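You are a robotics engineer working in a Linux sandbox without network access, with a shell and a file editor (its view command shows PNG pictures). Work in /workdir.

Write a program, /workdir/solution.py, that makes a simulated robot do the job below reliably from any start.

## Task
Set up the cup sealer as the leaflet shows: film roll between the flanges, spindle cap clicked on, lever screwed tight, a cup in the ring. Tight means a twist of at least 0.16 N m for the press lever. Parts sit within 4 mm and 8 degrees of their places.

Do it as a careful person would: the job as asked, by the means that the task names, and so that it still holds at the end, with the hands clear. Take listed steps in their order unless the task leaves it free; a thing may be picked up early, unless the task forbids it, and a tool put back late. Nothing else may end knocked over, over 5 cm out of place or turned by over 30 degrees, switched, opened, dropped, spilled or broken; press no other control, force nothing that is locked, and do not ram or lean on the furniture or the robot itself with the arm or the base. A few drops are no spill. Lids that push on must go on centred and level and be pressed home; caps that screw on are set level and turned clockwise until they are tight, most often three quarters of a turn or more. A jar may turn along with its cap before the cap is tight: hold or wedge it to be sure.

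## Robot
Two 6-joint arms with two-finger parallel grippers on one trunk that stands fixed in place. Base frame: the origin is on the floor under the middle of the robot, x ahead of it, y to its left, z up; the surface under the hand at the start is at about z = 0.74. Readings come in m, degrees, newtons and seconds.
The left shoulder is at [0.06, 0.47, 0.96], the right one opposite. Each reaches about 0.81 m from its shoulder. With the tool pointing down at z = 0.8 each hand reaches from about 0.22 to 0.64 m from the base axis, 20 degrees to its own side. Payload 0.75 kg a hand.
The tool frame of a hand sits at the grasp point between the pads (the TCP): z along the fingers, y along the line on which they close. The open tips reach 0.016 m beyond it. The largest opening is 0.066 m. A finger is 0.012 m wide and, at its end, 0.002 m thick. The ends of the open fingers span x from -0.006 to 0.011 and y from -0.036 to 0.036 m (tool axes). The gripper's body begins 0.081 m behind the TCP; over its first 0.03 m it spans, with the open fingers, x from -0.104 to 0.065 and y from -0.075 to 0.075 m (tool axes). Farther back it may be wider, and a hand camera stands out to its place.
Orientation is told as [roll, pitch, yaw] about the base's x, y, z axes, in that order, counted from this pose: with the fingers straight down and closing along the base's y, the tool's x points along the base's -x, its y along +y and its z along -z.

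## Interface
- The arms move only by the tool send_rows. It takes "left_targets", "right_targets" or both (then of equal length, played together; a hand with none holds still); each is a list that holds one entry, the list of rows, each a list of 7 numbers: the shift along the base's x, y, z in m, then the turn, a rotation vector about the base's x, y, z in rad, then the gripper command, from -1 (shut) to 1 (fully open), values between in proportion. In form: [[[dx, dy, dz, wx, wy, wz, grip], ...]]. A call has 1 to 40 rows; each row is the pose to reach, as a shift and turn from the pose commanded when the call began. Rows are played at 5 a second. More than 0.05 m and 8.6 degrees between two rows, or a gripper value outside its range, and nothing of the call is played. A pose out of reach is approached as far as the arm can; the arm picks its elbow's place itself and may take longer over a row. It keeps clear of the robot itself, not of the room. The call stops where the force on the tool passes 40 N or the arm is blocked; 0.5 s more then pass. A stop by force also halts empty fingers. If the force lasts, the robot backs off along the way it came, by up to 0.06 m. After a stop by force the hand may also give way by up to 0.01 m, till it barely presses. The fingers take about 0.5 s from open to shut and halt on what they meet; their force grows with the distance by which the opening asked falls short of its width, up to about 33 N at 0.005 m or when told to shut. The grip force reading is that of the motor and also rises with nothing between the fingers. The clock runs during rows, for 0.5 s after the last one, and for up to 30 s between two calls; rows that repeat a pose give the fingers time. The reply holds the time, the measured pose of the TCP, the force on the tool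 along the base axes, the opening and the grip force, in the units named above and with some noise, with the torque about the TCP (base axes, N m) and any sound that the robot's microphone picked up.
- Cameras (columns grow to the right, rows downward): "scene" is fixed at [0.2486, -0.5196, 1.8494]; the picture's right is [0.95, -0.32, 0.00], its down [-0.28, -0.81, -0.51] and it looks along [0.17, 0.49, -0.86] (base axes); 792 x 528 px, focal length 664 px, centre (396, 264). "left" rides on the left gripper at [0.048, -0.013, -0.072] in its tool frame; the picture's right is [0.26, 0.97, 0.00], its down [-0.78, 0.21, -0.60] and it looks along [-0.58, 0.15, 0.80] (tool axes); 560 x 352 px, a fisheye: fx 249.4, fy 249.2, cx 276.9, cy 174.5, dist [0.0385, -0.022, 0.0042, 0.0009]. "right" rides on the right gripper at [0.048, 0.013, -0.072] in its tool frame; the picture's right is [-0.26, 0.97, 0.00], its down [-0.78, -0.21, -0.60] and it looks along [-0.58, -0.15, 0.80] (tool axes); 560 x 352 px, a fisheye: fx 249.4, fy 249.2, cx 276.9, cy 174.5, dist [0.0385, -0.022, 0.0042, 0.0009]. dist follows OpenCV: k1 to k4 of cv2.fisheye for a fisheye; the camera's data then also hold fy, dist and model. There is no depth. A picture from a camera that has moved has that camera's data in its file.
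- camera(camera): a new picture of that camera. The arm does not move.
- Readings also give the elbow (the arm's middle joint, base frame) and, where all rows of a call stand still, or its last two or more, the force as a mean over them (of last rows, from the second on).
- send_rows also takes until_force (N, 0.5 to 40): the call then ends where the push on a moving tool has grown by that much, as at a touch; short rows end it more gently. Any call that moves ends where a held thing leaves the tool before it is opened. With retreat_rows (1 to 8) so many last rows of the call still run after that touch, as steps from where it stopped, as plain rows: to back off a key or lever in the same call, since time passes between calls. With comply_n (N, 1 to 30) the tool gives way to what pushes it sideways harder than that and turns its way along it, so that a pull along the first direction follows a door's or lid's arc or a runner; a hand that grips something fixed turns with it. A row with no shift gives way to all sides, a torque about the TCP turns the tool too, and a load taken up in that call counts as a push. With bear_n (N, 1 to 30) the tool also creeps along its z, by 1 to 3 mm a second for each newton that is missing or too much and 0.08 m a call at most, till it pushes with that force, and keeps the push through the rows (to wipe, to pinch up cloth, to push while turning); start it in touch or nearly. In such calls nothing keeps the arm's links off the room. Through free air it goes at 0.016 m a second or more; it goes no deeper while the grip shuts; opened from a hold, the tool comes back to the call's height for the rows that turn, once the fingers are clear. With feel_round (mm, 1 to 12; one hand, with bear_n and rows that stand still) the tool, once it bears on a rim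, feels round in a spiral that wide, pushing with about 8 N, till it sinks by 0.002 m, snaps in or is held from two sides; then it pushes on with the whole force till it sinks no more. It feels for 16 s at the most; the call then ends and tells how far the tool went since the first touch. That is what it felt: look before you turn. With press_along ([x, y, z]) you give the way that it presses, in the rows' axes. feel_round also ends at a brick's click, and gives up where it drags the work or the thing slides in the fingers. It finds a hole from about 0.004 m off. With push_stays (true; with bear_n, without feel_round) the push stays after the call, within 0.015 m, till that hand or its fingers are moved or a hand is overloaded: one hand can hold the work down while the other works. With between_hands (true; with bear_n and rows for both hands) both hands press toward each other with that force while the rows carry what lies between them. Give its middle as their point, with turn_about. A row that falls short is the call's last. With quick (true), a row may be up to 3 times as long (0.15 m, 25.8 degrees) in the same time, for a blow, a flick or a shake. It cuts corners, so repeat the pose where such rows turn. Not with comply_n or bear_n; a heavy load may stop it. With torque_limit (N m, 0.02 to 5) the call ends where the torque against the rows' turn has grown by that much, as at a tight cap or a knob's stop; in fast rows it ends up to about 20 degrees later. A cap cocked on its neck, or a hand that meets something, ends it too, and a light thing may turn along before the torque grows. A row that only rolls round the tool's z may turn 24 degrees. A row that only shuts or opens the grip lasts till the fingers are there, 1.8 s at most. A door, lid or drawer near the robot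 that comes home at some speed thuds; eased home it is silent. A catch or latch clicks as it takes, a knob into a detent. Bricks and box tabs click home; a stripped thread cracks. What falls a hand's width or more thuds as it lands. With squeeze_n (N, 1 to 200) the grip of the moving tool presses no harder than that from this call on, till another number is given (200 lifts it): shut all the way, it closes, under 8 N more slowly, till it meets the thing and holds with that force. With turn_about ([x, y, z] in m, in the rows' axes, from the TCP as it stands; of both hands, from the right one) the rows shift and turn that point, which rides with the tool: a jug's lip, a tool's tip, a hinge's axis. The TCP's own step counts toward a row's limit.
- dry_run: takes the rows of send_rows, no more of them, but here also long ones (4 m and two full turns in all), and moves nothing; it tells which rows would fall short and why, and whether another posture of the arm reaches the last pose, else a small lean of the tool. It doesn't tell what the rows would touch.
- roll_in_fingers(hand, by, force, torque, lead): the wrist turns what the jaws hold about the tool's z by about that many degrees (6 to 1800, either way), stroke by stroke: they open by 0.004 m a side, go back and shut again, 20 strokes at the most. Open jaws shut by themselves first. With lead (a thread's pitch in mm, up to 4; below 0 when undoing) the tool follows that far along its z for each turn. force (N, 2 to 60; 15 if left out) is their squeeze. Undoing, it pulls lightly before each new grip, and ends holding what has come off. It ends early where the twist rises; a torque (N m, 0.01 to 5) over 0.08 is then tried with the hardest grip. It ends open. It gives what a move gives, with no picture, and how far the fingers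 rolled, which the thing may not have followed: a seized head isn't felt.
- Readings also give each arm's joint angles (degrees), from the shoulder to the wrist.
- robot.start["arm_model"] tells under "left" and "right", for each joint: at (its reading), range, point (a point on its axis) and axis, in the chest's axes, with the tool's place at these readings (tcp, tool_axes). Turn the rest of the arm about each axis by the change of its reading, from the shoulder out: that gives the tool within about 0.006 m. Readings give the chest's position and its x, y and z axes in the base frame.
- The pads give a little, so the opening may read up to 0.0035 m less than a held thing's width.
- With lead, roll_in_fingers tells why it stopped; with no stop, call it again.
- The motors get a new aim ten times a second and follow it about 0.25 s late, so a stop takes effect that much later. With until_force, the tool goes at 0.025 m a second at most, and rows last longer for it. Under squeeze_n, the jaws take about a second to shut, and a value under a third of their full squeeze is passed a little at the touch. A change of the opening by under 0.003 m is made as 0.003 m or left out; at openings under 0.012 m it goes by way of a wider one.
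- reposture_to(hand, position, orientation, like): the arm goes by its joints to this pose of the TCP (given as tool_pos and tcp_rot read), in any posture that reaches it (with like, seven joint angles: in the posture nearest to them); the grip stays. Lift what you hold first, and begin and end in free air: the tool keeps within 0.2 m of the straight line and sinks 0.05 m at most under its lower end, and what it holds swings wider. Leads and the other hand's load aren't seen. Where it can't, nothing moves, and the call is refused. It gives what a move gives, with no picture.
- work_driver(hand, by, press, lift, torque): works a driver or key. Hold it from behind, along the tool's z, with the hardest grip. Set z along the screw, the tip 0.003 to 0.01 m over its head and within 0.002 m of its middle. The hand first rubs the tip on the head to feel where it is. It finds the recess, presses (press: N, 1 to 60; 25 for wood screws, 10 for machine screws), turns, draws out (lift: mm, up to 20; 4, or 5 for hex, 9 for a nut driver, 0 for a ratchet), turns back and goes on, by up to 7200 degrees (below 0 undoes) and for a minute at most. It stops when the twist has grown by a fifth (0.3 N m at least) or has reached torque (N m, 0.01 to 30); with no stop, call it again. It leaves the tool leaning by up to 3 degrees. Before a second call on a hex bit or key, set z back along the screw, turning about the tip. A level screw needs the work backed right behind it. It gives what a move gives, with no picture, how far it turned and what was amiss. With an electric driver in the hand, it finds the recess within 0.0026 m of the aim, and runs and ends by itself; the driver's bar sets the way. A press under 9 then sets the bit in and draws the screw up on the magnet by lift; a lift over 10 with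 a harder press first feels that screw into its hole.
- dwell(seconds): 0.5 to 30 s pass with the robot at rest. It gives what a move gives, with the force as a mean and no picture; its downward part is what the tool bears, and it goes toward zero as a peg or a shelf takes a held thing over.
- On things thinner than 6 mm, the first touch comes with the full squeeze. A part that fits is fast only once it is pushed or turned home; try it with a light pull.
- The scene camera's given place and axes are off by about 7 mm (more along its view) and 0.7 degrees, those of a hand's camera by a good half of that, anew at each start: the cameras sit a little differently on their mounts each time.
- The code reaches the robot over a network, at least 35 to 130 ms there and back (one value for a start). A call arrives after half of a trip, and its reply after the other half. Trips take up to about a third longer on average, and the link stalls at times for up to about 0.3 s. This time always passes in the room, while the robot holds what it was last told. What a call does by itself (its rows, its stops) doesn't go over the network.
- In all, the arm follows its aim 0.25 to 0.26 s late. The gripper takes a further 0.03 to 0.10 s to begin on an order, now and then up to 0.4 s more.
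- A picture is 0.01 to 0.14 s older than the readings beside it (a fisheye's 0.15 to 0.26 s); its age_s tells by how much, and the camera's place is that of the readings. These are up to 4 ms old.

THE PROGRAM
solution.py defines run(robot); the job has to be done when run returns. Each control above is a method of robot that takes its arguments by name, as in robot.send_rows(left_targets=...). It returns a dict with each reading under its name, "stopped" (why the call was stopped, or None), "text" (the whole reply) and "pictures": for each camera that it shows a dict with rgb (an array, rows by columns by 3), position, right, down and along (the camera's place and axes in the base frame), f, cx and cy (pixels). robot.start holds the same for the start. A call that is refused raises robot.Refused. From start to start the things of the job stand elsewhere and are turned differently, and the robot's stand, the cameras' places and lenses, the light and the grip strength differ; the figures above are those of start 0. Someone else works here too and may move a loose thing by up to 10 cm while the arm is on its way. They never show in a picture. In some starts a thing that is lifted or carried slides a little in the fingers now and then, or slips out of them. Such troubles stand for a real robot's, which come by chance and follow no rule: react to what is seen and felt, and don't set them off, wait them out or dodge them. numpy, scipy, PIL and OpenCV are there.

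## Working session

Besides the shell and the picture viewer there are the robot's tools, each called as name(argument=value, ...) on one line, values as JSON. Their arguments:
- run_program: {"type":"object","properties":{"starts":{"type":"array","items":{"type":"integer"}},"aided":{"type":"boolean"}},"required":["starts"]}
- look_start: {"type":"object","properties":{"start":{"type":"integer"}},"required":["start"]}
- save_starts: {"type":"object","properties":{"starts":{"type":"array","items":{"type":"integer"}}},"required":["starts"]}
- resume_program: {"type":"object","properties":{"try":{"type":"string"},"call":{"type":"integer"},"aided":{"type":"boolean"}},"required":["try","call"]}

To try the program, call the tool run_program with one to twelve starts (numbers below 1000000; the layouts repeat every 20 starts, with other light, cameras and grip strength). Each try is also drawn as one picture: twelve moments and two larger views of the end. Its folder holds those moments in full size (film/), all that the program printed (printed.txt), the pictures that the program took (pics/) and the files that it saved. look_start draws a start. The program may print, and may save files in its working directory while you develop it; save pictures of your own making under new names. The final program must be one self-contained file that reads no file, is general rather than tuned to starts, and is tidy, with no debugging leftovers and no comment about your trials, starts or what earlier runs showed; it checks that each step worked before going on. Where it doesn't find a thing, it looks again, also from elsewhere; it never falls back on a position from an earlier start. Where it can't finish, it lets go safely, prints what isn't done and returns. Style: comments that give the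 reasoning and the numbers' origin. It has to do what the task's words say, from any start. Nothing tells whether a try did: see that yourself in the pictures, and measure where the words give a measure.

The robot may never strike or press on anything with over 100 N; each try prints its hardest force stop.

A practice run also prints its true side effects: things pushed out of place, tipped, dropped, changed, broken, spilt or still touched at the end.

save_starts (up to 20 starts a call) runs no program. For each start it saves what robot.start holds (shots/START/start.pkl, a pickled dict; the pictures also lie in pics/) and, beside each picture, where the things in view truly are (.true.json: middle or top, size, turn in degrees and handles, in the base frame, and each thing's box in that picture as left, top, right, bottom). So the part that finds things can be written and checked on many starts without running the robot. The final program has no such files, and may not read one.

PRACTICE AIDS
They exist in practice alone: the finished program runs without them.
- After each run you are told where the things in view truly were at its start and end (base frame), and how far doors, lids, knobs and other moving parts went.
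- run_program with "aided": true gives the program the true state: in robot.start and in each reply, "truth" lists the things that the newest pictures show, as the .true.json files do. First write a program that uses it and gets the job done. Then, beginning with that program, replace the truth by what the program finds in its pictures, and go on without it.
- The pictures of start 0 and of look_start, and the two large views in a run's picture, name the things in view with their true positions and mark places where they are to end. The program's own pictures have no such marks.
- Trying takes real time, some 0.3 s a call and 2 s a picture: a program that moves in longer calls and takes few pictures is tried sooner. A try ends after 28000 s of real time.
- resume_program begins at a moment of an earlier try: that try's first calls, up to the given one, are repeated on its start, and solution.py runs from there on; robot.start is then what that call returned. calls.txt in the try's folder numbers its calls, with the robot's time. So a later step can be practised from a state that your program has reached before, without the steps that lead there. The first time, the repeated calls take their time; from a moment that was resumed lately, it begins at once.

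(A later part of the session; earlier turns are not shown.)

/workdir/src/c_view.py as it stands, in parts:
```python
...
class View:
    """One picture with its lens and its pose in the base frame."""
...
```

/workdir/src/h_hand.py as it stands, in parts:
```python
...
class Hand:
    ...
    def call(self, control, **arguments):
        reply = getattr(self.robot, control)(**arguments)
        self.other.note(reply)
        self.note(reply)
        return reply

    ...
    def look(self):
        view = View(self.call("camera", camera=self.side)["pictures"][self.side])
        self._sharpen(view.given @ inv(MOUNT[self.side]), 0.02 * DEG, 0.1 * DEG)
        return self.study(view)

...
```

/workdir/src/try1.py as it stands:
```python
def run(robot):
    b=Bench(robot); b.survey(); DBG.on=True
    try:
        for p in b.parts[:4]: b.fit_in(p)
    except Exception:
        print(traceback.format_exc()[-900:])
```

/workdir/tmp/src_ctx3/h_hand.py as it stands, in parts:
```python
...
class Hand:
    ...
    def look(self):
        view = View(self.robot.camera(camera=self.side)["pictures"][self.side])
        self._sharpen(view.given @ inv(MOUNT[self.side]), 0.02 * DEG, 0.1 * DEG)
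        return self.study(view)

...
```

```bash
cd /workdir && cat src/f_room.py src/g_calibration.py src/k_kit.py src/l_plan.py
```

```text
# ---------------------------------------------------------------- keeping clear

class Trouble(Exception):
    """A step that went wrong; the message says how."""


class NoPath(Trouble):
    """A posture that can't be reached without touching something."""


class Room:
    """What is known to stand where, and paths that keep clear of it."""

    def __init__(self):
        self.things = {"furniture": (FURNITURE, np.eye(4))}
        self.floor = TABLE  # nothing may go below this height
        self.own = {side: () for side in SENSE}  # the names of each arm's own links and load

    def gaps(self, side, Q, balls, ignore=()):
        """For each posture, the least distance between the things and the forearm or the balls that ride on the tool."""
        T, elbows = forward_many(side, np.atleast_2d(Q))
        wrists = T[:, :3, 3] - HAND * T[:, :3, 2]
        forearm = elbows[:, None] + (wrists - elbows)[:, None] * np.linspace(0.25, 0.85, 5)[:, None]
        centres = np.concatenate([balls[:, :3] @ T[:, :3, :3].transpose(0, 2, 1) + T[:, None, :3, 3], forearm], axis=1)
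        radii = np.r_[balls[:, 3], [0.04] * 5]
        return (self.distance(centres.reshape(-1, 3), (*ignore, *self.own[side])).reshape(len(T), -1) - radii).min(1)

    def distance(self, points, ignore=()):
        """The distance of points from the things, as far as it is under 0.08 m."""
        nearest = np.minimum(points[:, 2] - self.floor, 0.08)
        for name, (shape, T) in self.things.items():
            if name not in ignore:
                local = apply(inv(T), points)
                k = np.flatnonzero(np.maximum(shape.bounds[0] - local, local - shape.bounds[1]).max(1) < nearest.clip(0))
                if len(k):
                    nearest[k] = np.minimum(nearest[k], shape.distance(local[k]))
        return nearest

    def hidden(self, eye, points, ignore=()):
        hidden = np.zeros(len(points), bool)
        for name, (shape, T) in self.things.items():
            if name not in ignore:
                hidden |= shape.hides(apply(inv(T), eye), apply(inv(T), points))
        return hidden

    def route(self, side, start, goal, balls, margin=0.025):
        """Postures from start to goal, joined by straight lines in joint space that keep the margin.

        Near an end that is itself closer to something, the path only has to draw away from it."""
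        ends = np.array([start, goal])
        end_gaps, end_tools = self.gaps(side, ends, balls), forward_many(side, ends)[0][:, :3, 3]

        def free(a, b):
            Q = np.linspace(a, b, int(effort(b - a) / 0.015) + 3)
            away = np.linalg.norm(forward_many(side, Q)[0][:, None, :3, 3] - end_tools, axis=2)
            return bool(np.all(self.gaps(side, Q, balls) > np.minimum(margin, (end_gaps - 0.002 + 0.2 * away).min(1))))

        if free(start, goal):
            return ends
        lots = np.random.default_rng(1)
        vias = (start + (goal - start) * lots.choice([0, 0.25, 0.5, 0.75, 1], (400, 1))
                + lots.normal((0, -0.5, 0, 0, 0, 0), 1, (400, 6)) * lots.uniform(0.05, 0.6, (400, 1)))
        vias = vias[(slack(vias) > 0) & (self.gaps(side, vias, balls) > margin)]
        firsts, lasts = [], []
        for via in sorted(vias, key=lambda v: effort(v - start) + effort(goal - v))[:120]:
            first, last = free(start, via), free(via, goal)
            if first and last:
                return np.array([start, via, goal])
            firsts += [via] * first
            lasts += [via] * last
        for a in firsts[:12]:
            for b in lasts[:12]:
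                if free(a, b):
                    return np.array([start, a, b, goal])
        raise NoPath("no free path for the %s arm" % side)


def effort(change):
    """Roughly how far, in m, the hand travels for a change of posture."""
    return np.linalg.norm(change * (0.6, 0.6, 0.45, 0.2, 0.25, 0.15), axis=-1)


# ---------------------------------------------------------------- where the hands truly are

class Calibration:
    """A Kalman filter for the sealer's place and for each arm's errors, fed by every hand picture of the sealer.

    The readings of an arm are off by a constant angle at each joint and by a bend that grows with gravity's
    moment. A small offset of the hand takes up what the fit of the camera to the fingers leaves over."""

    ARM_DOUBT = np.r_[np.array([0.6, 0.6, 0.6, 2.2, 2.2, 2.2]) * DEG,  # joint offsets
                      np.array([0.01, 0.06, 0.1, 0.4, 0.4, 0.4]) * DEG,  # bend per N m
                      [0.4 * DEG] * 3, [1 * MM] * 3]  # the hand's offset
    LEFT_OVER = np.array([0.15 * DEG] * 3 + [0.7 * MM] * 3)  # what this model misses in a single picture
    PLACE = {"left": slice(3, 21), "right": slice(21, 39)}

    def __init__(self, x, y, yaw):
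        self.x = np.r_[x, y, yaw, np.zeros(36)]
        self.P = np.diag(np.r_[20 * MM, 20 * MM, 1.5 * DEG, self.ARM_DOUBT, self.ARM_DOUBT] ** 2)

    def sealer(self, x=None):
        x = self.x if x is None else x
        return pose(rot_z(x[2]), (x[0], x[1], TABLE))

    def errors(self, side, q, x=None):
        """True joint angles less read ones."""
        own = (self.x if x is None else x)[self.PLACE[side]]
        return own[:6] + own[6:12] * moments(side, q)

    def hand(self, side, x=None):
        return twist((self.x if x is None else x)[self.PLACE[side]][12:])

    def tool(self, side, q, x=None):
        return forward(side, q + self.errors(side, q, x)) @ self.hand(side, x)

    def _expect(self, side, q, mount, x):
        """The sealer's pose in the camera's frame, and its derivatives by the state."""
        def seen(x):
            return inv(self.tool(side, q, x) @ mount) @ self.sealer(x)

        M = seen(x)
        J, back = np.zeros((6, len(x))), inv(M)
        for i in [0, 1, 2, *range(len(x))[self.PLACE[side]]]:
            J[:, i] = _small_twist(seen(x + 1e-6 * np.eye(len(x))[i]) @ back) / 1e-6
        return M, J

    def learn(self, side, q, mount, view):
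        """Fit the sealer in a picture, learn from it, and set the view's pose and doubt as against the sealer."""
        M, J = self._expect(side, q, mount, self.x)
        spread = np.linalg.cholesky(J @ self.P @ J.T + np.diag(self.LEFT_OVER ** 2))
        view.pose, view.doubt = self.tool(side, q) @ mount, np.zeros((6, 6))
        fit = track([view], SEALER, view.pose, spread, M, ("sealer",))
        view.fit = fit if fit.support > 40 and fit.share > 0.4 and norm(fit.x) < 7 else None
        if view.fit is None:
            view.doubt = spread
            return
        seen = inv(view.pose) @ fit.pose
        # The picture's own evidence, with the prior taken out again, as information about a twist of the fitted pose.
        whiten = np.linalg.inv(spread)
        information, pull = whiten.T @ (np.linalg.inv(fit.covariance) - np.eye(6)) @ whiten, whiten.T @ fit.x
        soften = np.linalg.inv(np.eye(6) + information * self.LEFT_OVER ** 2)
        information, pull = soften @ information, soften @ pull
        x, prior = self.x, np.linalg.inv(self.P)
        for _ in range(3):
            M, J = self._expect(side, q, mount, x)
            total = prior + J.T @ information @ J
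            x = x + np.linalg.solve(total, J.T @ (information @ untwist(seen @ inv(M)) + pull) - prior @ (x - self.x))
        self.x, self.P = x, np.linalg.inv(total)
        view.pose, view.doubt = self.sealer() @ inv(seen), spread @ np.linalg.cholesky(fit.covariance)


def fit_mount(side, view, opening):
    """The camera's pose in the frame of the open fingers; the task gives its doubt as 4 mm and 0.4 degrees."""
    spread = np.diag([0.4 * DEG] * 3 + [3 * MM, 3 * MM, 4.5 * MM])
    fit = track([view], finger_shape(opening), view.pose, spread, inv(MOUNT[side]))
    return inv(fit.pose) @ view.pose, fit.share


# ---------------------------------------------------------------- how each part is held and where it belongs

class Grips:
    """Tool poses in a part's frame that all meet the same width. Each option is (the point between the pads that
    lies `reach` short of the fingertips, the way the fingers point, the line on which they close, reach, cost)."""

    def __init__(self, width, opening, options):
        self.width, self.opening = width * MM, opening * MM
        self.poses = np.array([frame(along, side * np.array(across, float), np.array(point) * MM) @ shift((0, 0, reach * MM - TIP))
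                               for point, along, across, reach, _ in options for side in (-1, 1)])
        self.costs = np.repeat([option[-1] for option in options], 2)


def leaning(way, toward, degrees):
    return math.cos(degrees * DEG) * np.array(way) + math.sin(degrees * DEG) * np.array(toward)


def across_axis(width, opening, heights, leans, reaches):
    """Grips across a round part's axis. heights and reaches map to their costs; a lean is toward the part's z."""
    return Grips(width, opening, [((0, 0, z), leaning(-EX, EZ, lean), EY, reach, heights[z] + reaches[reach] + 0.001 * abs(lean))
                                  for z in heights for lean in leans for reach in reaches])


class Seat:
    """A part's place in the sealer's frame and the way it goes in. Distances count back from the place: at `mouth`
    the part meets what takes it, and from `safe` on it stays there when let go. `nose` is the point of the part
    that goes in first; about that point it may be slanted by the given turns."""

    def __init__(self, place, way, mouth, safe=0.0, nose=(0, 0, 0), slants=()):
        self.place, self.way, self.mouth, self.safe = place, np.array(way, float), mouth * MM, safe * MM
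        self.nose = np.array(nose) * MM
        self.places = [place] + [turned(place, np.array(slant) * DEG, apply(place, self.nose)) for slant in slants]

    def short_by(self, distance, slant=0):
        return shift(-self.way * distance) @ self.places[slant]


def on_spindle(y, nose, outward=False, safe=None, slants=()):
    """A seat on the spindle for a part whose origin comes to y and whose leading face lies `nose` beyond that."""
    place = frame(-EY if outward else EY, EZ, np.array([SPINDLE_X, y, SPINDLE_Z]) * MM)
    mouth = y + nose - SPINDLE_TIP
    return Seat(place, EY, mouth, 0 if safe is None else mouth - safe, (0, 0, nose), slants)


def in_forks(fork):
    return Seat(frame(EY, EZ, np.array([fork[0], 0, fork[1] + 3.7]) * MM), -EZ, 15)


def upright(x, z):
    return shift(np.array([x, 0, z]) * MM)


def make_parts():
    """The parts in the leaflet's order. The first way of lying is the one on its rest, the others are those after a fall."""
    def flange(name, seat):
        part = Part(name, FLANGE, {"orange": np.r_[round_about(34, 2, 16), round_about(15, 13, 6)]},
                    [lying(47.7, -2), standing(), standing(20, True)], rest=(44, 120, 26))
        return part.goes(seat, 0.4, Grips(4, 26, [((r, 0, 2), leaning(-EX, EY, lean), EZ, 10, 0.015 * (r - 31))
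                                                  for r in (31, 34, 37, 40) for lean in range(-75, 76, 15)]),
                         across_axis(37, 54, {14: 0}, range(-70, -19, 10), {5: 0.1, 8: 0}))

    def rod(width):
        return across_axis(width, width + 14, {0: 0, -25: 0.1, 25: 0.1, -58: 0.35, 58: 0.35}, range(-45, 46, 15),
                           {3: 0.4, 5: 0.2, 9: 0})

    roll = Part("film roll", ROLL, {"film": np.r_[on_axis(-58, 58) + (0, 16, 0), on_axis(-58, 58) - (0, 16, 0)],
                                    "teal": on_axis(-15, 25, 4)}, [lying(36), lying(28.5)], rest=(100, 56, 12))
    cap = Part("cap", CAP, {"black": np.r_[round_about(10, 6, 6), round_about(10, 20, 6)]}, [lying(28), lying(19)], rest=(40, 44, 12))
    roller = Part("roller", ROLLER, {"grey": on_axis(-85, 85, 16)}, [lying(26), lying(8)], rest=(90, 34, 20), glints=True)
    winder = Part("winder", WINDER, {"blue": np.r_[on_axis(-72, 72, 12), round_about(8, -100, 6)]}, [lying(26), lying(11, -2.3)],
                  rest=(90, 34, 20))
    pan = Part("pan", PAN, {"grey": np.r_[grid((-38, -13, 13, 38), (-42, -14, 14, 42), [5]), grid([-51], (-16, 0, 16), [31])]},
               [standing()], is_round=False)
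    ring = Part("ring", RING, {"grey": round_about(50.5, 20, 24)}, [standing()])
    cup = Part("cup", CUP, {"grey": np.r_[round_about(46, 104, 16), on_axis(5, 95, 5), round_about(25, 50, 8)]}, [standing()])
    lever = Part("lever", LEVER, {"red": on_axis(135, 192, 6), "grey": on_axis(52, 120, 6)}, [lying(7, 3), standing(4)], glints=True)
    return [
        flange("inner flange", on_spindle(SPINDLE_ROOT - 20, 20, safe=23, slants=[(0, 0, 6)])),
        roll.goes(on_spindle(SPINDLE_ROOT - 85, 65, safe=90), 1.5,
                  across_axis(57.5, 66, {0: 0, -15: 0.1, 15: 0.1, -30: 0.25, 30: 0.25}, range(-50, 51, 10), {14: 0})),
        flange("outer flange", on_spindle(SPINDLE_ROOT - 150, 0, True, safe=24)),
        cap.goes(on_spindle(SPINDLE_ROOT - 196.4, 26.4), 0.2, across_axis(37, 56, {12: 0}, range(10, 71, 10), {7: 0.1, 11: 0})),
        roller.goes(in_forks(LOW_FORK), 1.0, rod(15)),
        winder.goes(in_forks(TOP_FORK), 0.5, rod(16)),
        pan.goes(Seat(upright(RAIL_BACK - 47, 12.5), EX, 55, 52), 0.7,
                 Grips(49, 66, [((-51, 0, 26), leaning(-EZ, EX, lean), EY, 6, 0) for lean in range(-40, 61, 5)])),
        ring.goes(Seat(upright(HOLE_X, TRAY_TOP - 8), -EZ, 8), 0.6,
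                  Grips(11, 30, [((50.5, 0, 17), leaning(-EZ, EY, lean), EX, 5, 0.003 * abs(lean)) for lean in range(-45, 46, 15)])),
        cup.goes(Seat(upright(HOLE_X, TRAY_TOP + 12 - 102), -EZ, 102, 12), 0.1,
                 Grips(4, 24, [((46, 0, 102), leaning(-EZ, EY, lean), EX, 7, 0.003 * abs(lean)) for lean in range(-45, 46, 15)])),
        lever.goes(Seat(upright(BOSS_X, BOSS_TOP - 12), -EZ, 12, 10), 1.2,
                   across_axis(29.4, 50, {142: 0, 160: 0.1, 180: 0.2}, range(-60, 1, 10), {7: 0.15, 11: 0}),
                   across_axis(13.2, 30, {85: 0, 108: 0}, range(-60, 1, 10), {5: 0.2, 8: 0.05}))]


def make_block():
    return Part("block", BLOCK, {"brown": grid((-27, -9, 9, 27), (-27, -9, 9, 27), [48])}, [standing()], is_round=False)


# ---------------------------------------------------------------- choosing a grip

STAND_OFF, LIFT, RUN_UP = 0.06, 0.06, 0.025  # back from a grip, up from the table, and before a seat's mouth
# What each joint should have to spare. A nearly straight elbow or wrist makes the hand's place unsteady.
SPARE = np.array([10, 10, 22, 10, 14, 10]) * DEG


def comfort(hand, runs, opening, ignore=()):
    """How well an arm manages runs of tool poses: 1 with enough to spare at every joint and 10 mm all round
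    (4 mm for the fingers), below 0 not at all."""
    Q = hand.posture(runs)
    rating = np.minimum((np.minimum(Q - LOWEST, HIGHEST - Q) / SPARE).min((-1, -2)), 2.0)
    rating[np.abs(np.diff(Q, axis=-2)).max((-1, -2), initial=0) > 60 * DEG] = -1
    balls = hand_balls(hand.side, opening)
    balls[:FINGER_BALLS, 3] -= 6 * MM
    ignore = (*ignore, *(name for name in hand.room.things if name.startswith(tuple(SENSE))))  # the other arm will make way
    for k in range(Q.shape[-2]):
        good = rating > 0
        if good.any():
            rating[good] = np.minimum(rating[good], hand.room.gaps(hand.side, Q[good][:, k], balls, ignore) / 0.01)
    return rating


def merit(*comforts, cost=0.0):
    """Chiefly the least of some comforts, up to 1; far below 0 where one of them is nil."""
    least = functools.reduce(np.minimum, comforts)
    return np.where(least > 0, np.minimum(least, 1) + 0.05 * sum(comforts) - cost, -9)


def best_index(ratings):
    return np.unravel_index(ratings.argmax(), ratings.shape)


def backed(tools):
    """Runs that lead to these tool poses along the fingers."""
    return tools[..., None, :, :] @ shifts(np.outer((0, 0.3, 0.6, 1), (0, 0, -STAND_OFF)))


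def spun(part, poses):
    """The poses at every turn about a round part's axis, along a new first dimension."""
    angles = np.arange(0, 360, 10) * DEG if part.is_round else [0.0]
    return twists(np.outer(angles, (0, 0, 1, 0, 0, 0)))[:, None] @ poses


def rate_picking(hand, part, grips):
    tools = part.pose @ spun(part, grips.poses)
    lifted = shifts(np.outer((0.5, 1), EZ * LIFT)) @ tools[..., None, :, :]
    return np.minimum(comfort(hand, backed(tools), grips.opening), comfort(hand, lifted, grips.width, (part.name,)))


def rate_moving(hand, part, places, in_part, width):
    """For tool poses in the part's frame: the comfort of taking the part through some places and leaving it at the last."""
    runs = places @ in_part[..., None, :, :]
    return np.minimum(comfort(hand, runs, width, (part.name,)), comfort(hand, backed(runs[..., -1, :, :]), width + 0.008, (part.name,)))


def rate_placing(hand, part, seat, in_part, width):
    """The comfort of putting the part safely in a seat, for each slant of the seat along a new first dimension."""
    distances = np.linspace(seat.mouth + RUN_UP, seat.safe, 4)
    ratings = np.array([rate_moving(hand, part, np.array([hand.calibration.sealer() @ seat.short_by(d, slant) for d in distances]),
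                                    in_part, width) for slant in range(len(seat.places))])
    ratings[1:] = np.minimum(ratings[1:], 0.8)
    return ratings


def choose_grip(hands, part, seat):
    """The merit, the hand, the family of grips and the tool pose in the part's frame that best serve both picking and placing."""
    options = [(-9, None, None, None)]
    for hand in hands:
        for grips in part.grips:
            picking = rate_picking(hand, part, grips)
            usable = np.flatnonzero(picking.max(0) > 0)
            if len(usable):
                in_part, picking = spun(part, grips.poses[usable]), picking[:, usable]
                placing = rate_placing(hand, part, seat, in_part, grips.width).max((0, 1))
                ratings = merit(picking.max(0), placing, cost=grips.costs[usable])
                k = ratings.argmax()
                options.append((ratings[k], hand, grips, in_part[picking[:, k].argmax(), k]))
    return max(options, key=lambda option: option[0])


def choose_slide(hands, part, short):
    """For a part that is `short` of its seat: how near to it the best new grip brings it, the hand, the family
    of grips and the tool pose in the part's frame."""
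    options = [(-9, None, None, None, None)]
    for hand in hands:
        for grips in part.grips:
            in_part = spun(part, grips.poses)
            costs = np.broadcast_to(grips.costs, in_part.shape[:2])
            taking = comfort(hand, backed(part.pose @ in_part), grips.opening)
            in_part, costs, taking = in_part[taking > 0], costs[taking > 0], taking[taking > 0]
            for end in np.arange(0, max(short - 0.012, MM), 0.012) if len(taking) else []:
                places = np.array([hand.calibration.sealer() @ part.seat.short_by(d) for d in np.linspace(short, end, 4)])
                moving = rate_moving(hand, part, places @ spin_of(part, inv(places[0]) @ part.pose), in_part, grips.width)
                ratings = merit(taking, moving, cost=0.3 * costs + 0.3 * (end > 0) + 0.6 * end / short)
                options.append((ratings.max(), end, hand, grips, in_part[ratings.argmax()]))
    return max(options, key=lambda option: option[0])


def spin_of(part, T):
    """The turn about a round part's axis that comes nearest to T."""
    return pose(rot_z(math.atan2(T[1, 0] - T[0, 1], T[0, 0] + T[1, 1]) * part.is_round))
```

```bash
cd /workdir && cat src/c_view.py src/j_parts.py
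```

```text
# ---------------------------------------------------------------- pictures and edge fitting

class View:
    """One picture with its lens and its pose in the base frame."""

    def __init__(self, picture):
        self.rgb = np.asarray(picture["rgb"])[:, :, :3]
        self.height, self.width = self.rgb.shape[:2]
        self.focal = np.array([picture["f"], picture.get("fy", picture["f"])], float)
        self.centre = np.array([picture["cx"], picture["cy"]], float)
        self.dist = np.array(picture["dist"], float) if picture.get("model") == "fisheye" else None
        self.given = frame(picture["along"], np.array(picture["down"], float), picture["position"])
        self.pose = self.given
        self.doubt = np.zeros((6, 6))  # the pose errs by twist(doubt @ z), z being a unit normal
        self.blockers = {}  # name: (shape, pose) of the things that may be in the way
        self.usable = np.zeros((self.height, self.width), bool)
        self.usable[3:-3, 3:-3] = True
        if self.dist is not None:
            rows, columns = np.indices(self.usable.shape)
            # The fisheye's image circle ends about 280 px from its centre.
            self.usable &= np.hypot(columns - self.centre[0], rows - self.centre[1]) < 272
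        self.wood = self.read = None  # the table's tone in this camera, and the arm's readings
        self._gradients = self._maps = self._hues = self.masks = None

    def project(self, points):
        if self.dist is None:
            return self.centre + self.focal * points[..., :2] / np.maximum(points[..., 2:], 1e-3)
        r = np.maximum(np.hypot(points[..., 0], points[..., 1]), 1e-9)
        return self.centre + self.focal * points[..., :2] * (self._bend(np.arctan2(r, points[..., 2])) / r)[..., None]

    def _bend(self, angle):
        k, a = self.dist, angle * angle
        return angle * (1 + a * (k[0] + a * (k[1] + a * (k[2] + a * k[3]))))

    def rays(self, pixels):
        d = (np.asarray(pixels, float) - self.centre) / self.focal
        r = np.maximum(np.linalg.norm(d, axis=-1, keepdims=True), 1e-9)
        if self.dist is None:
            angle = np.arctan(r)
        else:
            angle = r.copy()
            for _ in range(5):
                angle += r - self._bend(angle)
        return np.concatenate([d / r * np.sin(angle), np.cos(angle)], axis=-1)

    def lookup(self, image, pixels):
        """Nearest pixel values; outside the picture those of its border."""
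        u = np.clip(np.rint(pixels[..., 0]), 0, self.width - 1).astype(int)
        v = np.clip(np.rint(pixels[..., 1]), 0, self.height - 1).astype(int)
        return image[v, u]

    def _differentiate(self, planes, light):
        self._gradients = cv2.Scharr(planes, cv2.CV_32F, 1, 0) / 32, cv2.Scharr(planes, cv2.CV_32F, 0, 1) / 32, light

    @property
    def gradients(self):
        """x and y gradients of brightness and two colour differences, and the local brightness."""
        if self._gradients is None:
            r, g, b = cv2.split(self.rgb.astype(np.float32))
            light = cv2.GaussianBlur(0.3 * r + 0.5 * g + 0.2 * b, (0, 0), 0.6)
            colour = cv2.GaussianBlur(cv2.merge([r - g, 0.5 * (r + g) - b]), (0, 0), 0.9)
            self._differentiate(np.dstack([light, colour]), cv2.GaussianBlur(light, (0, 0), 1.5))
        return self._gradients

    def hues(self):
        """The same view with the edges of hue alone: the glint on a steel rod outshines its outline but has no hue."""
        if self._hues is None:
            self._hues = copy.copy(self)
            r, g, b = cv2.split(110 * np.log(cv2.GaussianBlur(self.rgb.astype(np.float32), (0, 0), 0.8) + 20))
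            self._hues._differentiate(cv2.merge([r - g, b - g]), np.full(r.shape, 60, np.float32))
            self._hues._maps = None
        self._hues.pose, self._hues.doubt, self._hues.blockers = self.pose, self.doubt, self.blockers
        return self._hues

    def edge_maps(self, blur):
        """For each of 8 edge directions, how near every pixel is to such an edge (0 to 1)."""
        if self._maps is None:
            gx, gy, light = self.gradients
            self._maps = {0: []}
            for a in np.arange(8) * math.pi / 8:
                c, s = math.cos(a), math.sin(a)
                across = np.linalg.norm(c * gx + s * gy, axis=2)
                along = np.linalg.norm(c * gy - s * gx, axis=2)
                self._maps[0].append(edge_strength(across - 1.5 * along, light).astype(np.float32) * self.usable)
        if blur not in self._maps:
            disc = cv2.getStructuringElement(cv2.MORPH_ELLIPSE, (2 * blur + 1, 2 * blur + 1))
            spread = [cv2.dilate(cv2.GaussianBlur(m, (0, 0), 0.8), disc) for m in self._maps[0]]
            # Less what is usual round about, or print and clutter would bear out any shape.
            self._maps[blur] = np.array([cv2.GaussianBlur(m, (0, 0), 0.6 * blur) - 0.8 * cv2.blur(m, (41, 41))
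                                         for m in spread]) * self.usable
        return self._maps[blur]

    def sees(self, points, ignore=(), margin=1.5 * MM):
        """The pixels of points, and which of these are in sight."""
        local = apply(inv(self.pose), points)
        pixels = self.project(local)
        seen = (local[:, 2] > 0.01) & self.lookup(self.usable, pixels)
        for name, (shape, T) in self.blockers.items():
            if name not in ignore and seen.any():
                back = inv(T)
                seen[seen] = ~shape.hides(apply(back, self.pose[:3, 3]), apply(back, points[seen]), margin)
        return pixels, seen


def edge_strength(gradient, light):
    """Gradients as 0 to 1: relative to the brightness, above the grain, and saturating so that glints don't rule."""
    g = np.maximum(gradient - 0.7, 0) / (light + 25)
    return g / (g + 0.025)


class Outline:
    """The edge points of a shape that a view should show."""

    def __init__(self, view, shape, T, ignore=()):
        self.view, self.shape, self.pose = view, shape, T
        M = inv(view.pose) @ T
        eye = inv(M)[:3, 3]
        points, tangents, lengths, owners = shape.edges(eye)
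        pixels, seen = view.sees(apply(T, points), ignore)
        k = np.flatnonzero(seen)
        k = k[~shape.hides(eye, points[k])]
        step = view.project(apply(M, points[k] + tangents[k] * MM)) - pixels[k]
        scale = np.maximum(np.linalg.norm(step, axis=1), 1e-6)
        self.index, self.points, self.pixels, self.owners = k, points[k], pixels[k], owners[k]
        self.normals = np.c_[-step[:, 1], step[:, 0]] / scale[:, None]
        # Each point counts for the length of edge that it stands for, up to 4 px.
        self.weights = np.minimum(scale * lengths[k] / MM / 4, 1.0)

    def search(self, reach):
        """Find the candidate edges up to reach px to either side of each point."""
        gx, gy, light = self.view.gradients
        offsets = np.arange(-reach - 1, reach + 2, dtype=np.float32)
        n = self.normals[:, None, :]
        t = np.stack([n[..., 1], -n[..., 0]], axis=-1)
        line = self.pixels[:, None, :] + offsets[None, :, None] * n

        def sample(image, at):
            return cv2.remap(image, at.astype(np.float32), None, cv2.INTER_LINEAR, borderMode=cv2.BORDER_REPLICATE)

        x, y = (sum(sample(g, line + d * t) for d in (-1.5, 0, 1.5)) / 3 for g in (gx, gy))
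        across = np.linalg.norm(x * n[..., :1] + y * n[..., 1:], axis=2)
        along = np.linalg.norm(x * t[..., :1] + y * t[..., 1:], axis=2)
        before, here, after = across[:, :-2], across[:, 1:-1], across[:, 2:]
        peak = (here >= before) & (here > after) & self.view.lookup(self.view.usable, line[:, 1:-1])
        self.offsets = offsets[1:-1] + np.where(peak, 0.5 * (after - before) / np.maximum(2 * here - before - after, 1e-6), 0)
        self.strengths = peak * edge_strength(here - 1.2 * along[:, 1:-1], sample(light, line)[:, 1:-1])
        # Two model edges under 2.5 px apart melt into one in the picture, which then lies on neither.
        i, j = cKDTree(self.pixels).query_pairs(4.0, output_type="ndarray").T
        gap = np.abs(((self.pixels[i] - self.pixels[j]) * self.normals[i]).sum(1))
        melt = (gap > 0.7) & (gap < 2.5) & (np.abs((self.normals[i] * self.normals[j]).sum(1)) > 0.95)
        self.trust = np.ones(len(self.pixels))
        self.trust[np.r_[i[melt], j[melt]]] = 0.25

    def moved(self, T):
        """How far each point moves across its edge when the shape goes to this pose."""
        return ((self.view.project(apply(inv(self.view.pose) @ T, self.points)) - self.pixels) * self.normals).sum(1)

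    def scores(self, moves, blur, count=160):
        """How well the picture's edges bear out the shape after each of the moves, which must leave its aspect much the same."""
        if self.weights.sum() < 3:
            return np.zeros(len(moves))
        view, total = self.view, np.cumsum(self.weights)
        k = np.searchsorted(total, (np.arange(count) + 0.5) * total[-1] / count)
        bins = np.rint(np.arctan2(self.normals[k, 1], self.normals[k, 0]) * 8 / math.pi).astype(int) % 8
        points, maps, out = apply(self.pose, self.points[k]).astype(np.float32), view.edge_maps(blur), []
        for chunk in np.array_split((inv(view.pose) @ moves).astype(np.float32), len(moves) // 1000 + 1):
            pixels = view.project(points @ chunk[:, :3, :3].transpose(0, 2, 1) + chunk[:, None, :3, 3])
            u = np.clip(np.rint(pixels[..., 0]), 0, view.width - 1).astype(int)
            v = np.clip(np.rint(pixels[..., 1]), 0, view.height - 1).astype(int)
            out.append(maps[bins, v, u].mean(1))
        return np.concatenate(out)

    def match(self, moved, sigma):
        """Each point's distance to the edge that probably is its own, and how sure that is."""
        gaps = self.offsets - moved[:, None]
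        odds = self.strengths * np.exp(-0.5 * (gaps / sigma) ** 2)
        total = odds.sum(1)
        return (odds * gaps).sum(1) / (total + 1e-9), total / (total + 0.15)


class Fit:
    """Fits the pose place(x) of a shape to the edges in some views. x is scaled so that its prior is a unit normal.

    Each view's own pose may give way within its doubt."""

    def __init__(self, views, shape, place, x, reaches=(4, 3, 2, 2), ignore=()):
        size = len(x)
        x = np.r_[x, np.zeros(6 * len(views))]
        self.shape = shape

        def seen(k, x):
            view = views[k]
            return view.pose @ twist(view.doubt @ x[size + 6 * k:][:6]) @ inv(view.pose) @ place(x[:size])

        for reach in reaches:
            found = []
            for k, view in enumerate(views):
                T = seen(k, x)
                outline = Outline(view, shape, T, ignore)
                if len(outline.points) >= 4:
                    outline.search(reach + 1)
                    chain = np.zeros((6, len(x)))
                    for i in [*range(size), *range(size + 6 * k, size + 6 * k + 6)]:
                        chain[:, i] = _small_twist(inv(T) @ seen(k, x + 1e-3 * np.eye(len(x))[i])) / 1e-3
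                    slopes = np.array([outline.moved(T @ twist(1e-5 * e)) for e in np.eye(6)]).T / 1e-5
                    found.append((k, outline, slopes @ chain))
            for sigma in np.maximum(np.array([0.6, 0.5, 0.4]) * reach, 0.8):
                information, pull = np.eye(len(x)), -x
                for k, outline, J in found:
                    gap, sure = outline.match(outline.moved(seen(k, x)), sigma)
                    # Neighbouring points err alike, so one counts as 1.5 px although it's measured to 0.3 px.
                    w = outline.weights * outline.trust * sure / (1.5 ** 2 + 0.3 * sigma ** 2)
                    information = information + J.T @ (J * w[:, None])
                    pull = pull + J.T @ (w * gap)
                x += np.linalg.solve(information, pull)
        self.x, self.pose, self.surprise = x[:size], place(x[:size]), float(x @ x)
        self.covariance = np.linalg.inv(information)[:size, :size]
        self.seen = [seen(k, x) for k in range(len(views))]  # the pose as each view has it
        self.found = [(o, o.match(o.moved(seen(k, x)), 1.0)[1]) for k, o, _ in found]
        self.size = sum(o.weights.sum() for o, _ in self.found)
        self.support = sum((o.weights * sure).sum() for o, sure in self.found)
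        self.share = self.support / max(self.size, 1e-9)

    def share_of(self, *tags):
        """The share of these edges that was found, and how much of them was in sight."""
        size = support = 0.0
        for o, sure in self.found:
            w = o.weights * np.isin(o.owners, [i for i, tag in enumerate(o.shape.tags) if tag in tags])
            size, support = size + w.sum(), support + (w * sure).sum()
        return support / max(size, 1e-9), size


def _small_twist(T):
    return np.array([T[2, 1], T[0, 2], T[1, 0], *T[:3, 3]])


def grid(*axes):
    return np.stack(np.meshgrid(*axes, indexing="ij"), axis=-1).reshape(-1, len(axes))


def twists(vectors):
    moves = np.tile(np.eye(4), (len(vectors), 1, 1))
    moves[:, :3, :3] = Rotation.from_rotvec(vectors[:, :3]).as_matrix()
    moves[:, :3, 3] = vectors[:, 3:]
    return moves


def shifts(vectors):
    return twists(np.c_[np.zeros((len(vectors), 3)), vectors])


def track(views, shape, before, spread, after=np.eye(4), ignore=()):
    """Fit a shape that is expected at before @ twist(spread @ z) @ after, z being a unit normal.

    Where the doubt spans more than a few pixels, likely poses are first drawn by lot and scored."""

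    def place(z):
        return before @ twist(spread @ z) @ after

    size = spread.shape[1]
    starts = np.zeros((1, size))
    outlines = [Outline(view, shape, before @ after, ignore) for view in views]
    weights = np.concatenate([o.weights for o in outlines])
    slopes = np.array([np.concatenate([o.moved(place(0.01 * e)) for o in outlines]) for e in np.eye(size)]) / 0.01
    squares, ways = np.linalg.eigh((slopes * weights) @ slopes.T / (weights.sum() + 1e-9))
    pixels = np.sqrt(np.maximum(squares, 1e-9))
    if pixels.max() > 2.5:
        lots = np.random.default_rng(0)
        Z = lots.normal(size=(3000, size)) * 1.4
        for blur in (4, 2, 1):
            moves = before @ twists(Z @ spread.T) @ inv(before)
            scores = sum(o.weights.sum() * o.scores(moves, blur, 160 // len(views)) for o in outlines) / weights.sum()
            best = Z[np.argsort(0.002 * (Z * Z).sum(1) - scores)[:40]]
            Z = np.repeat(best, 30, axis=0) + (lots.normal(size=(1200, size)) * np.minimum(0.5, 0.5 * blur / pixels)) @ ways.T
        for z in best:
            if len(starts) < 4 and np.linalg.norm((starts[1:] - z) @ ways * pixels, axis=1).min(initial=9) > 2:
                starts = np.r_[starts, [z]]
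    return max((Fit(views, shape, place, z, ignore=ignore) for z in starts), key=lambda f: f.share - 0.003 * f.surprise)
# ---------------------------------------------------------------- the parts and how they are found

# Colours as ranges of log green, log red/green and log blue/green, each less that of the table's wood in the
# same camera, which takes out the exposure and the colour cast.
COLOURS = {
    "orange": ((-1.6, 0.35, -1.8), (0.3, 1.0, -0.15)),
    "red": ((-1.8, 0.45, -0.1), (0.0, 1.6, 0.45)),
    "blue": ((-1.3, -0.9, 0.42), (0.3, -0.25, 1.2)),
    "teal": ((-0.5, -0.8, 0.0), (0.8, -0.22, 0.35)),
    "film": ((-0.1, -0.8, 0.05), (1.5, -0.06, 0.35)),
    "grey": ((-0.65, -0.2, 0.09), (1.5, -0.06, 0.36)),
    "black": ((-4.0, -0.28, 0.08), (-0.45, -0.01, 0.5)),
    "brown": ((-0.9, 0.06, -0.45), (0.3, 0.3, -0.06)),
    "wood": ((-1.5, -0.05, -0.45), (0.5, 0.3, 0.08)),
}


def tones(view):
    r, g, b = cv2.split(np.log(cv2.GaussianBlur(view.rgb.astype(np.float32), (0, 0), 0.7) + 6))
    return cv2.merge([g, r - g, b - g])


def wood_tone(views):
    """The table's tone in the views of one camera."""
    points = grid(np.arange(0.27, 0.8, 0.02), np.arange(-0.55, 0.6, 0.02), [TABLE + MM])
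    samples = []
    for view in views:
        pixels, seen = view.sees(points, margin=0)
        samples.append(view.lookup(tones(view), pixels[seen]))
    return np.median(np.concatenate(samples), axis=0)


def colour_masks(view):
    if view.masks is None:
        relative = tones(view) - view.wood.astype(np.float32)
        view.masks = {name: cv2.inRange(relative, *bounds) > 0 for name, bounds in COLOURS.items()}
    return view.masks


def round_about(radius, z, count=12):
    a = np.arange(count) * 2 * math.pi / count
    return np.c_[radius * np.cos(a), radius * np.sin(a), np.full(count, z)]


def on_axis(low, high, count=10):
    return np.c_[np.zeros((count, 2)), np.linspace(low, high, count)]


def lying(height, rise=0.0):
    """A round part on its side with its z along the table's x, rising by an angle."""
    return pose(rot_y((90 - rise) * DEG), (0, 0, height * MM))


def standing(height=0.0, upside_down=False):
    return pose(rot_x(math.pi * upside_down), (0, 0, height * MM))


class Part:
    """A thing to be found: its shape, where it has which colour, and the ways in which it can lie on the table."""

    def __init__(self, name, shape, paint, lies, rest=None, is_round=True, glints=False):
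        self.name, self.shape, self.lies, self.is_round, self.glints = name, shape, lies, is_round, glints
        self.paint = {colour: np.array(points, float) * MM for colour, points in paint.items()}
        self.rest = rest  # length, width and height of the wooden rest on which it comes
        self.centre = np.mean(shape.bounds, axis=0)
        self.pose = self.in_hand = self.seat = self.grips = self.weight = None

    def goes(self, seat, weight, *grips):
        self.seat, self.weight, self.grips = seat, weight, grips
        return self

    def its_rest(self):
        """The rest under the part as (shape, pose), or None if the part lies too low to be on one."""
        if self.rest is None or self.pose[2, 3] - TABLE < self.lies[0][2, 3] - 5 * MM:
            return None
        length, width, height = self.rest
        return (Shape().box((-length / 2, length / 2), (-width / 2, width / 2), (0, height), edges=False),
                on_table(*self.middle[:2], math.atan2(self.pose[1, 2], self.pose[0, 2])))

    @property
    def middle(self):
        return apply(self.pose, self.centre)

    def colour_share(self, views, T):
        """How much of the part's first colour shows where it would be at this pose."""
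        colour, points = next(iter(self.paint.items()))
        hits = np.concatenate([view.lookup(colour_masks(view)[colour], pixels[seen])
                               for view in views for pixels, seen in [view.sees(apply(T, points), (self.name,))]])
        return (hits.sum() + 0.5) / (len(hits) + 1)

    def fit(self, views, T, shift_doubt, turn_doubt, height_doubt=1.5 * MM, tilt_doubt=1 * DEG):
        """Fit the part about a pose in which it rests on something."""
        middle = shift(apply(T, self.centre))
        spread = np.diag([tilt_doubt, tilt_doubt, turn_doubt, shift_doubt, shift_doubt, height_doubt])
        if self.is_round:
            spread[:3] -= np.outer(T[:3, 2], T[:3, 2]) @ spread[:3]
        fit = track([v.hues() for v in views] if self.glints else views, self.shape, middle, spread, inv(middle) @ T, (self.name,))
        fit.colour = self.colour_share(views, fit.pose)
        # True places reach a share of 0.5 to 0.8 and a colour of 0.7 or more.
        fit.believable = fit.support > 30 and fit.share > 0.42 and fit.colour > 0.5
        return fit


class Finder:
    """Searches views for parts. Their colours, laid on level planes and averaged over the views, propose places;
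    a fit of the edges decides."""

    STEP = 0.004

    def __init__(self, views, low=(0.2, -0.72), high=(0.9, 0.72)):
        self.views, self.layers = views, {}
        self.xs, self.ys = (np.arange(a, b, self.STEP) for a, b in zip(low, high))
        self.open = [self._open(view) for view in views]

    @staticmethod
    def _open(view):
        """Where a view shows the table, or what stands on it, rather than the sealer or the leaflet."""
        pixels = grid(np.arange(1, view.height, 4), np.arange(1, view.width, 4))[:, ::-1]
        rays = view.rays(pixels) @ view.pose[:3, :3].T
        points = view.pose[:3, 3] + rays * ((TABLE + MM - view.pose[2, 3]) / np.minimum(rays[:, 2:], -0.05))
        loose = [name for name in view.blockers if name not in ("sealer", "leaflet", "furniture")]
        seen = view.sees(points, loose, 0)[1] & (rays[:, 2] < -0.05)
        seen = cv2.erode(seen.reshape(-1, len(range(1, view.width, 4))).astype(np.uint8), np.ones((3, 3), np.uint8))
        return cv2.resize(seen, (view.width, view.height), interpolation=cv2.INTER_NEAREST) > 0

    def layer(self, height, colour):
        """For each point of a level plane, the share of the views that show this colour there."""
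        level = int(round(height / 0.008))
        if level not in self.layers:
            points = grid(self.xs, self.ys, [TABLE + level * 0.008]).astype(np.float32).reshape(len(self.xs), -1, 3)
            self.layers[level] = {"at": []}
            for view, is_open in zip(self.views, self.open):
                local = apply(inv(view.pose), points)
                pixels = view.project(local).astype(np.float32)
                weight = cv2.remap(is_open.astype(np.float32), pixels, None, cv2.INTER_NEAREST)
                weight *= (local[..., 2] > 0) * view.focal[0] / np.linalg.norm(local, axis=2) / 700
                self.layers[level]["at"].append((view, pixels, weight))
        layer = self.layers[level]
        if colour not in layer:
            total = sum(weight * cv2.remap(colour_masks(view)[colour].astype(np.float32), pixels, None, cv2.INTER_LINEAR)
                        for view, pixels, weight in layer["at"])
            layer[colour] = np.pad(total / (sum(weight for _, _, weight in layer["at"]) + 0.3), 60)
        return layer[colour]

    def proposals(self, part, count):
        """The poses at which the part's colours are there and end where the part ends, the best first."""
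        found, size = [], (len(self.xs), len(self.ys))
        for lie in part.lies:
            terms, plane = [], grid(*[np.arange(-0.22, 0.22, 0.005)] * 2, [0])
            gap = np.min([part.shape.distance(apply(inv(lie), plane + (0, 0, z))) for z in np.arange(0, 0.21, 0.008)], axis=0)
            rim = plane[(gap > 0.007) & (gap < 0.012)]
            for (colour, points), weight in zip(part.paint.items(), (1,) if len(part.paint) == 1 else (0.7, 0.3)):
                points = apply(lie, points)
                halo = rim[cKDTree(points[:, :2]).query(rim[:, :2])[0] < 0.05] + (0, 0, points[:, 2].mean())
                halo = halo[::len(halo) // 24 + 1]
                terms += [(colour, points, weight / len(points)), (colour, halo, -0.5 * weight / len(halo)),
                          ("wood", halo, 0.3 * weight / len(halo))]
            spins = [0.0] if part.is_round and abs(lie[2, 2]) > 0.99 else np.arange(0, 360, 6) * DEG
            scores = np.zeros((len(spins), *size), np.float32)
            for score, spin in zip(scores, spins):
                for colour, points, weight in terms:
                    for x, y, z in points @ rot_z(spin).T:
                        i, j = 60 + int(round(x / self.STEP)), 60 + int(round(y / self.STEP))
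                        score += weight * self.layer(z, colour)[i:i + size[0], j:j + size[1]]
            for _ in range(count):
                k, i, j = np.unravel_index(scores.argmax(), scores.shape)
                found.append((float(scores[k, i, j]), on_table(self.xs[i], self.ys[j], spins[k]) @ lie))
                similar = np.abs(wrap(np.array(spins) - spins[k])) < 35 * DEG
                scores[similar, max(i - 5, 0):i + 6, max(j - 5, 0):j + 6] = -1
        return sorted(found, key=lambda item: -item[0])[:count]

    def best_views(self, part, T, count=4):
        sizes = [Outline(view, part.shape, T, (part.name,)).weights.sum() for view in self.views]
        return [self.views[k] for k in np.argsort(sizes)[::-1][:count]]

    def find(self, part, others=(), count=8):
        """The best fit of the part that doesn't lie inside one of the other parts, or None."""
        fits = []
        for score, T in self.proposals(part, count):
            if score > 0.3:
                fit = part.fit(self.best_views(part, T), T, 4 * MM, 4 * DEG, 2 * MM, 1.5 * DEG)
                fit.rating = fit.share + 0.3 * fit.colour + 0.3 * score
                points = apply(fit.pose, np.concatenate(list(part.paint.values())))
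                if fit.believable and all(np.mean(o.shape.distance(apply(inv(o.pose), points)) < 3 * MM) < 0.3 for o in others):
                    fits.append(fit)
        return max(fits, key=lambda f: f.rating, default=None)
```

```bash
cd /workdir && python3 - <<'E'
p='src/h_hand.py'; s=open(p).read()
s=s.replace('''        view = View(self.call("camera", camera=self.side)["pictures"][self.side])
''','''        view = View(self.robot.camera(camera=self.side)["pictures"][self.side])
''')
open(p,'w').write(s)
E
./build.sh src/dbg.py src/try1.py; cat fm.py; cat src/i_scene.py
```

```text
import sys,glob
from PIL import Image
# fm.py run scale n1 n2 ...: montage of fit dumps
run=glob.glob('/workdir/runs/%s*'%sys.argv[1])[0]; sc=float(sys.argv[2]); tiles=[]
for n in sys.argv[3:]:
    I=Image.open('%s/f%03d.jpg'%(run,int(n)))
    for x in range(0,I.width,840): tiles.append(I.crop((x,0,x+840,528)).resize((int(840*sc),int(528*sc)),Image.LANCZOS))
cols=max(1,int(1700//(840*sc))); cols=min(cols,len(tiles)); w,h=tiles[0].size
M=Image.new('RGB',(w*cols,h*((len(tiles)+cols-1)//cols)))
for k,t in enumerate(tiles): M.paste(t,(k%cols*w,k//cols*h))
M.save('/workdir/tmp/a.png')
# ---------------------------------------------------------------- finding the sealer

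def on_table(x, y, yaw):
    return pose(rot_z(yaw), (x, y, TABLE))


def scan_scene(view, shape, rest, middle, spans, step, blur):
    """The place on the table (x, y, yaw) within these spans at which the scene picture bears out a large shape best."""
    places = grid(np.arange(-spans[0], spans[0], step), np.arange(-spans[1], spans[1], step), [0])
    moves, found = shifts(places), []
    for yaw in np.arange(-spans[2], spans[2], 2.5 * DEG):
        scores = Outline(view, shape, on_table(*middle, yaw) @ rest).scores(moves, blur)
        found.append((scores.max(), *(places[scores.argmax(), :2] + middle), yaw))
    return np.array(max(found)[1:])


def find_sealer(view):
    """The sealer's place from the scene picture, and the share of its edges that was found. Corrects view.pose.

    It has to stand where both arms reach it, facing the robot."""
    place = scan_scene(view, SEALER, np.eye(4), (0.47, 0.05), (0.12, 0.18, 25 * DEG), 0.006, 2)
    doubt = np.array([0.01, 0.01, 0.05] + [0.4 * DEG] * 3 + [0.005, 0.005, 0.01])
    fit = Fit([view], SEALER, lambda z: view.given @ inv(view.given @ twist((z * doubt)[3:]))
              @ on_table(*(place + (z * doubt)[:3])), np.zeros(9), (5, 3, 2, 2))
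    view.pose = view.given @ twist((fit.x * doubt)[3:])
    return place + (fit.x * doubt)[:3], fit.share


def find_leaflet(view):
    return on_table(*scan_scene(view, LEAFLET, LEAFLET_LEAN, (0.7, -0.28), (0.15, 0.24, 30 * DEG), 0.008, 3)) @ LEAFLET_LEAN


def refit_leaflet(views, T):
    """The scene picture leaves the leaflet up to 2 cm off; the hands' pictures do better."""
    middle = shift(T[:3, 3])
    spread = np.diag([0.1 * DEG, 0.5 * DEG, 1.5 * DEG, 12 * MM, 12 * MM, 1.5 * MM])
    fit = track(views, LEAFLET, middle, spread, inv(middle) @ T, ("leaflet",))
    return fit.pose if fit.support > 60 and fit.share > 0.4 else T
```

run_program(starts=[1])

```text
start 1: the program ran to its end; ended at 651 s after 220 calls; force stops 0; side effects: none; picture: runs/015_start1/film.png
truly, at the start (base frame, m): orange flange middle [0.48, -0.182, 0.788], turned 108.0 degrees; orange flange middle [0.505, -0.261, 0.788], turned 108.0 degrees; film roll middle [0.322, -0.186, 0.776], turned -149.0 degrees; steel roller middle [0.652, 0.228, 0.766], turned 91.0 degrees; blue winder middle [0.543, 0.309, 0.766], turned 86.0 degrees; drip pan middle [0.309, 0.501, 0.756], turned -53.0 degrees; cup ring middle [0.308, 0.267, 0.75], turned -91.0 degrees; plastic cup middle [0.444, 0.193, 0.792], turned -102.0 degrees; spindle cap middle [0.352, -0.325, 0.768], turned -112.0 degrees; press lever middle [0.51, 0.543, 0.753], turned -70.0 degrees; roll rest middle [0.322, -0.186, 0.746], turned -59.0 degrees; cap rest middle [0.352, -0.325, 0.746], turned -112.0 degrees; flange rest middle [0.493, -0.222, 0.753], turned -72.0 degrees
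truly, at the end (base frame, m): orange flange middle [0.565, 0.119, 1.054], turned -180.0 degrees; orange flange middle [0.565, -0.031, 1.054], turned 0.0 degrees; film roll middle [0.565, 0.044, 1.054], turned 0.0 degrees; steel roller middle [0.652, 0.228, 0.766], turned 91.0 degrees; blue winder middle [0.543, 0.309, 0.766], turned 86.0 degrees; drip pan middle [0.309, 0.501, 0.756], turned -53.0 degrees; cup ring middle [0.308, 0.267, 0.75], turned -91.0 degrees; plastic cup middle [0.444, 0.193, 0.792], turned -102.0 degrees; spindle cap middle [0.564, -0.059, 1.054], turned 1.0 degrees; press lever middle [0.51, 0.543, 0.753], turned -70.0 degrees; flange rest middle [0.492, -0.221, 0.753], turned -73.0 degrees; leaflet middle [0.804, -0.219, 0.873], turned -92.0 degrees; roll rest middle [0.321, -0.187, 0.746], turned -59.0 degrees; lever block middle [0.44, 0.43, 0.765], turned -90.0 degrees; cap rest middle [0.352, -0.323, 0.746], turned -113.0 degrees
   inner flange: short 120.8 aside 0.3 tilt 1.0
   inner flange: short 0.7 aside 0.5 tilt 0.7
   film roll: short 58.1 aside 1.3 tilt 0.2
   film roll: short 0.0 aside 0.7 tilt 0.7
   outer flange: short 3.7 aside 0.9 tilt 1.4
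   outer flange: short -0.2 aside 0.9 tilt 0.3
   cap: short 2.8 aside 0.3 tilt 2.2
   cap: short 4.0 aside 0.1 tilt 4.6
   cap: short 2.1 aside 0.2 tilt 7.7
```

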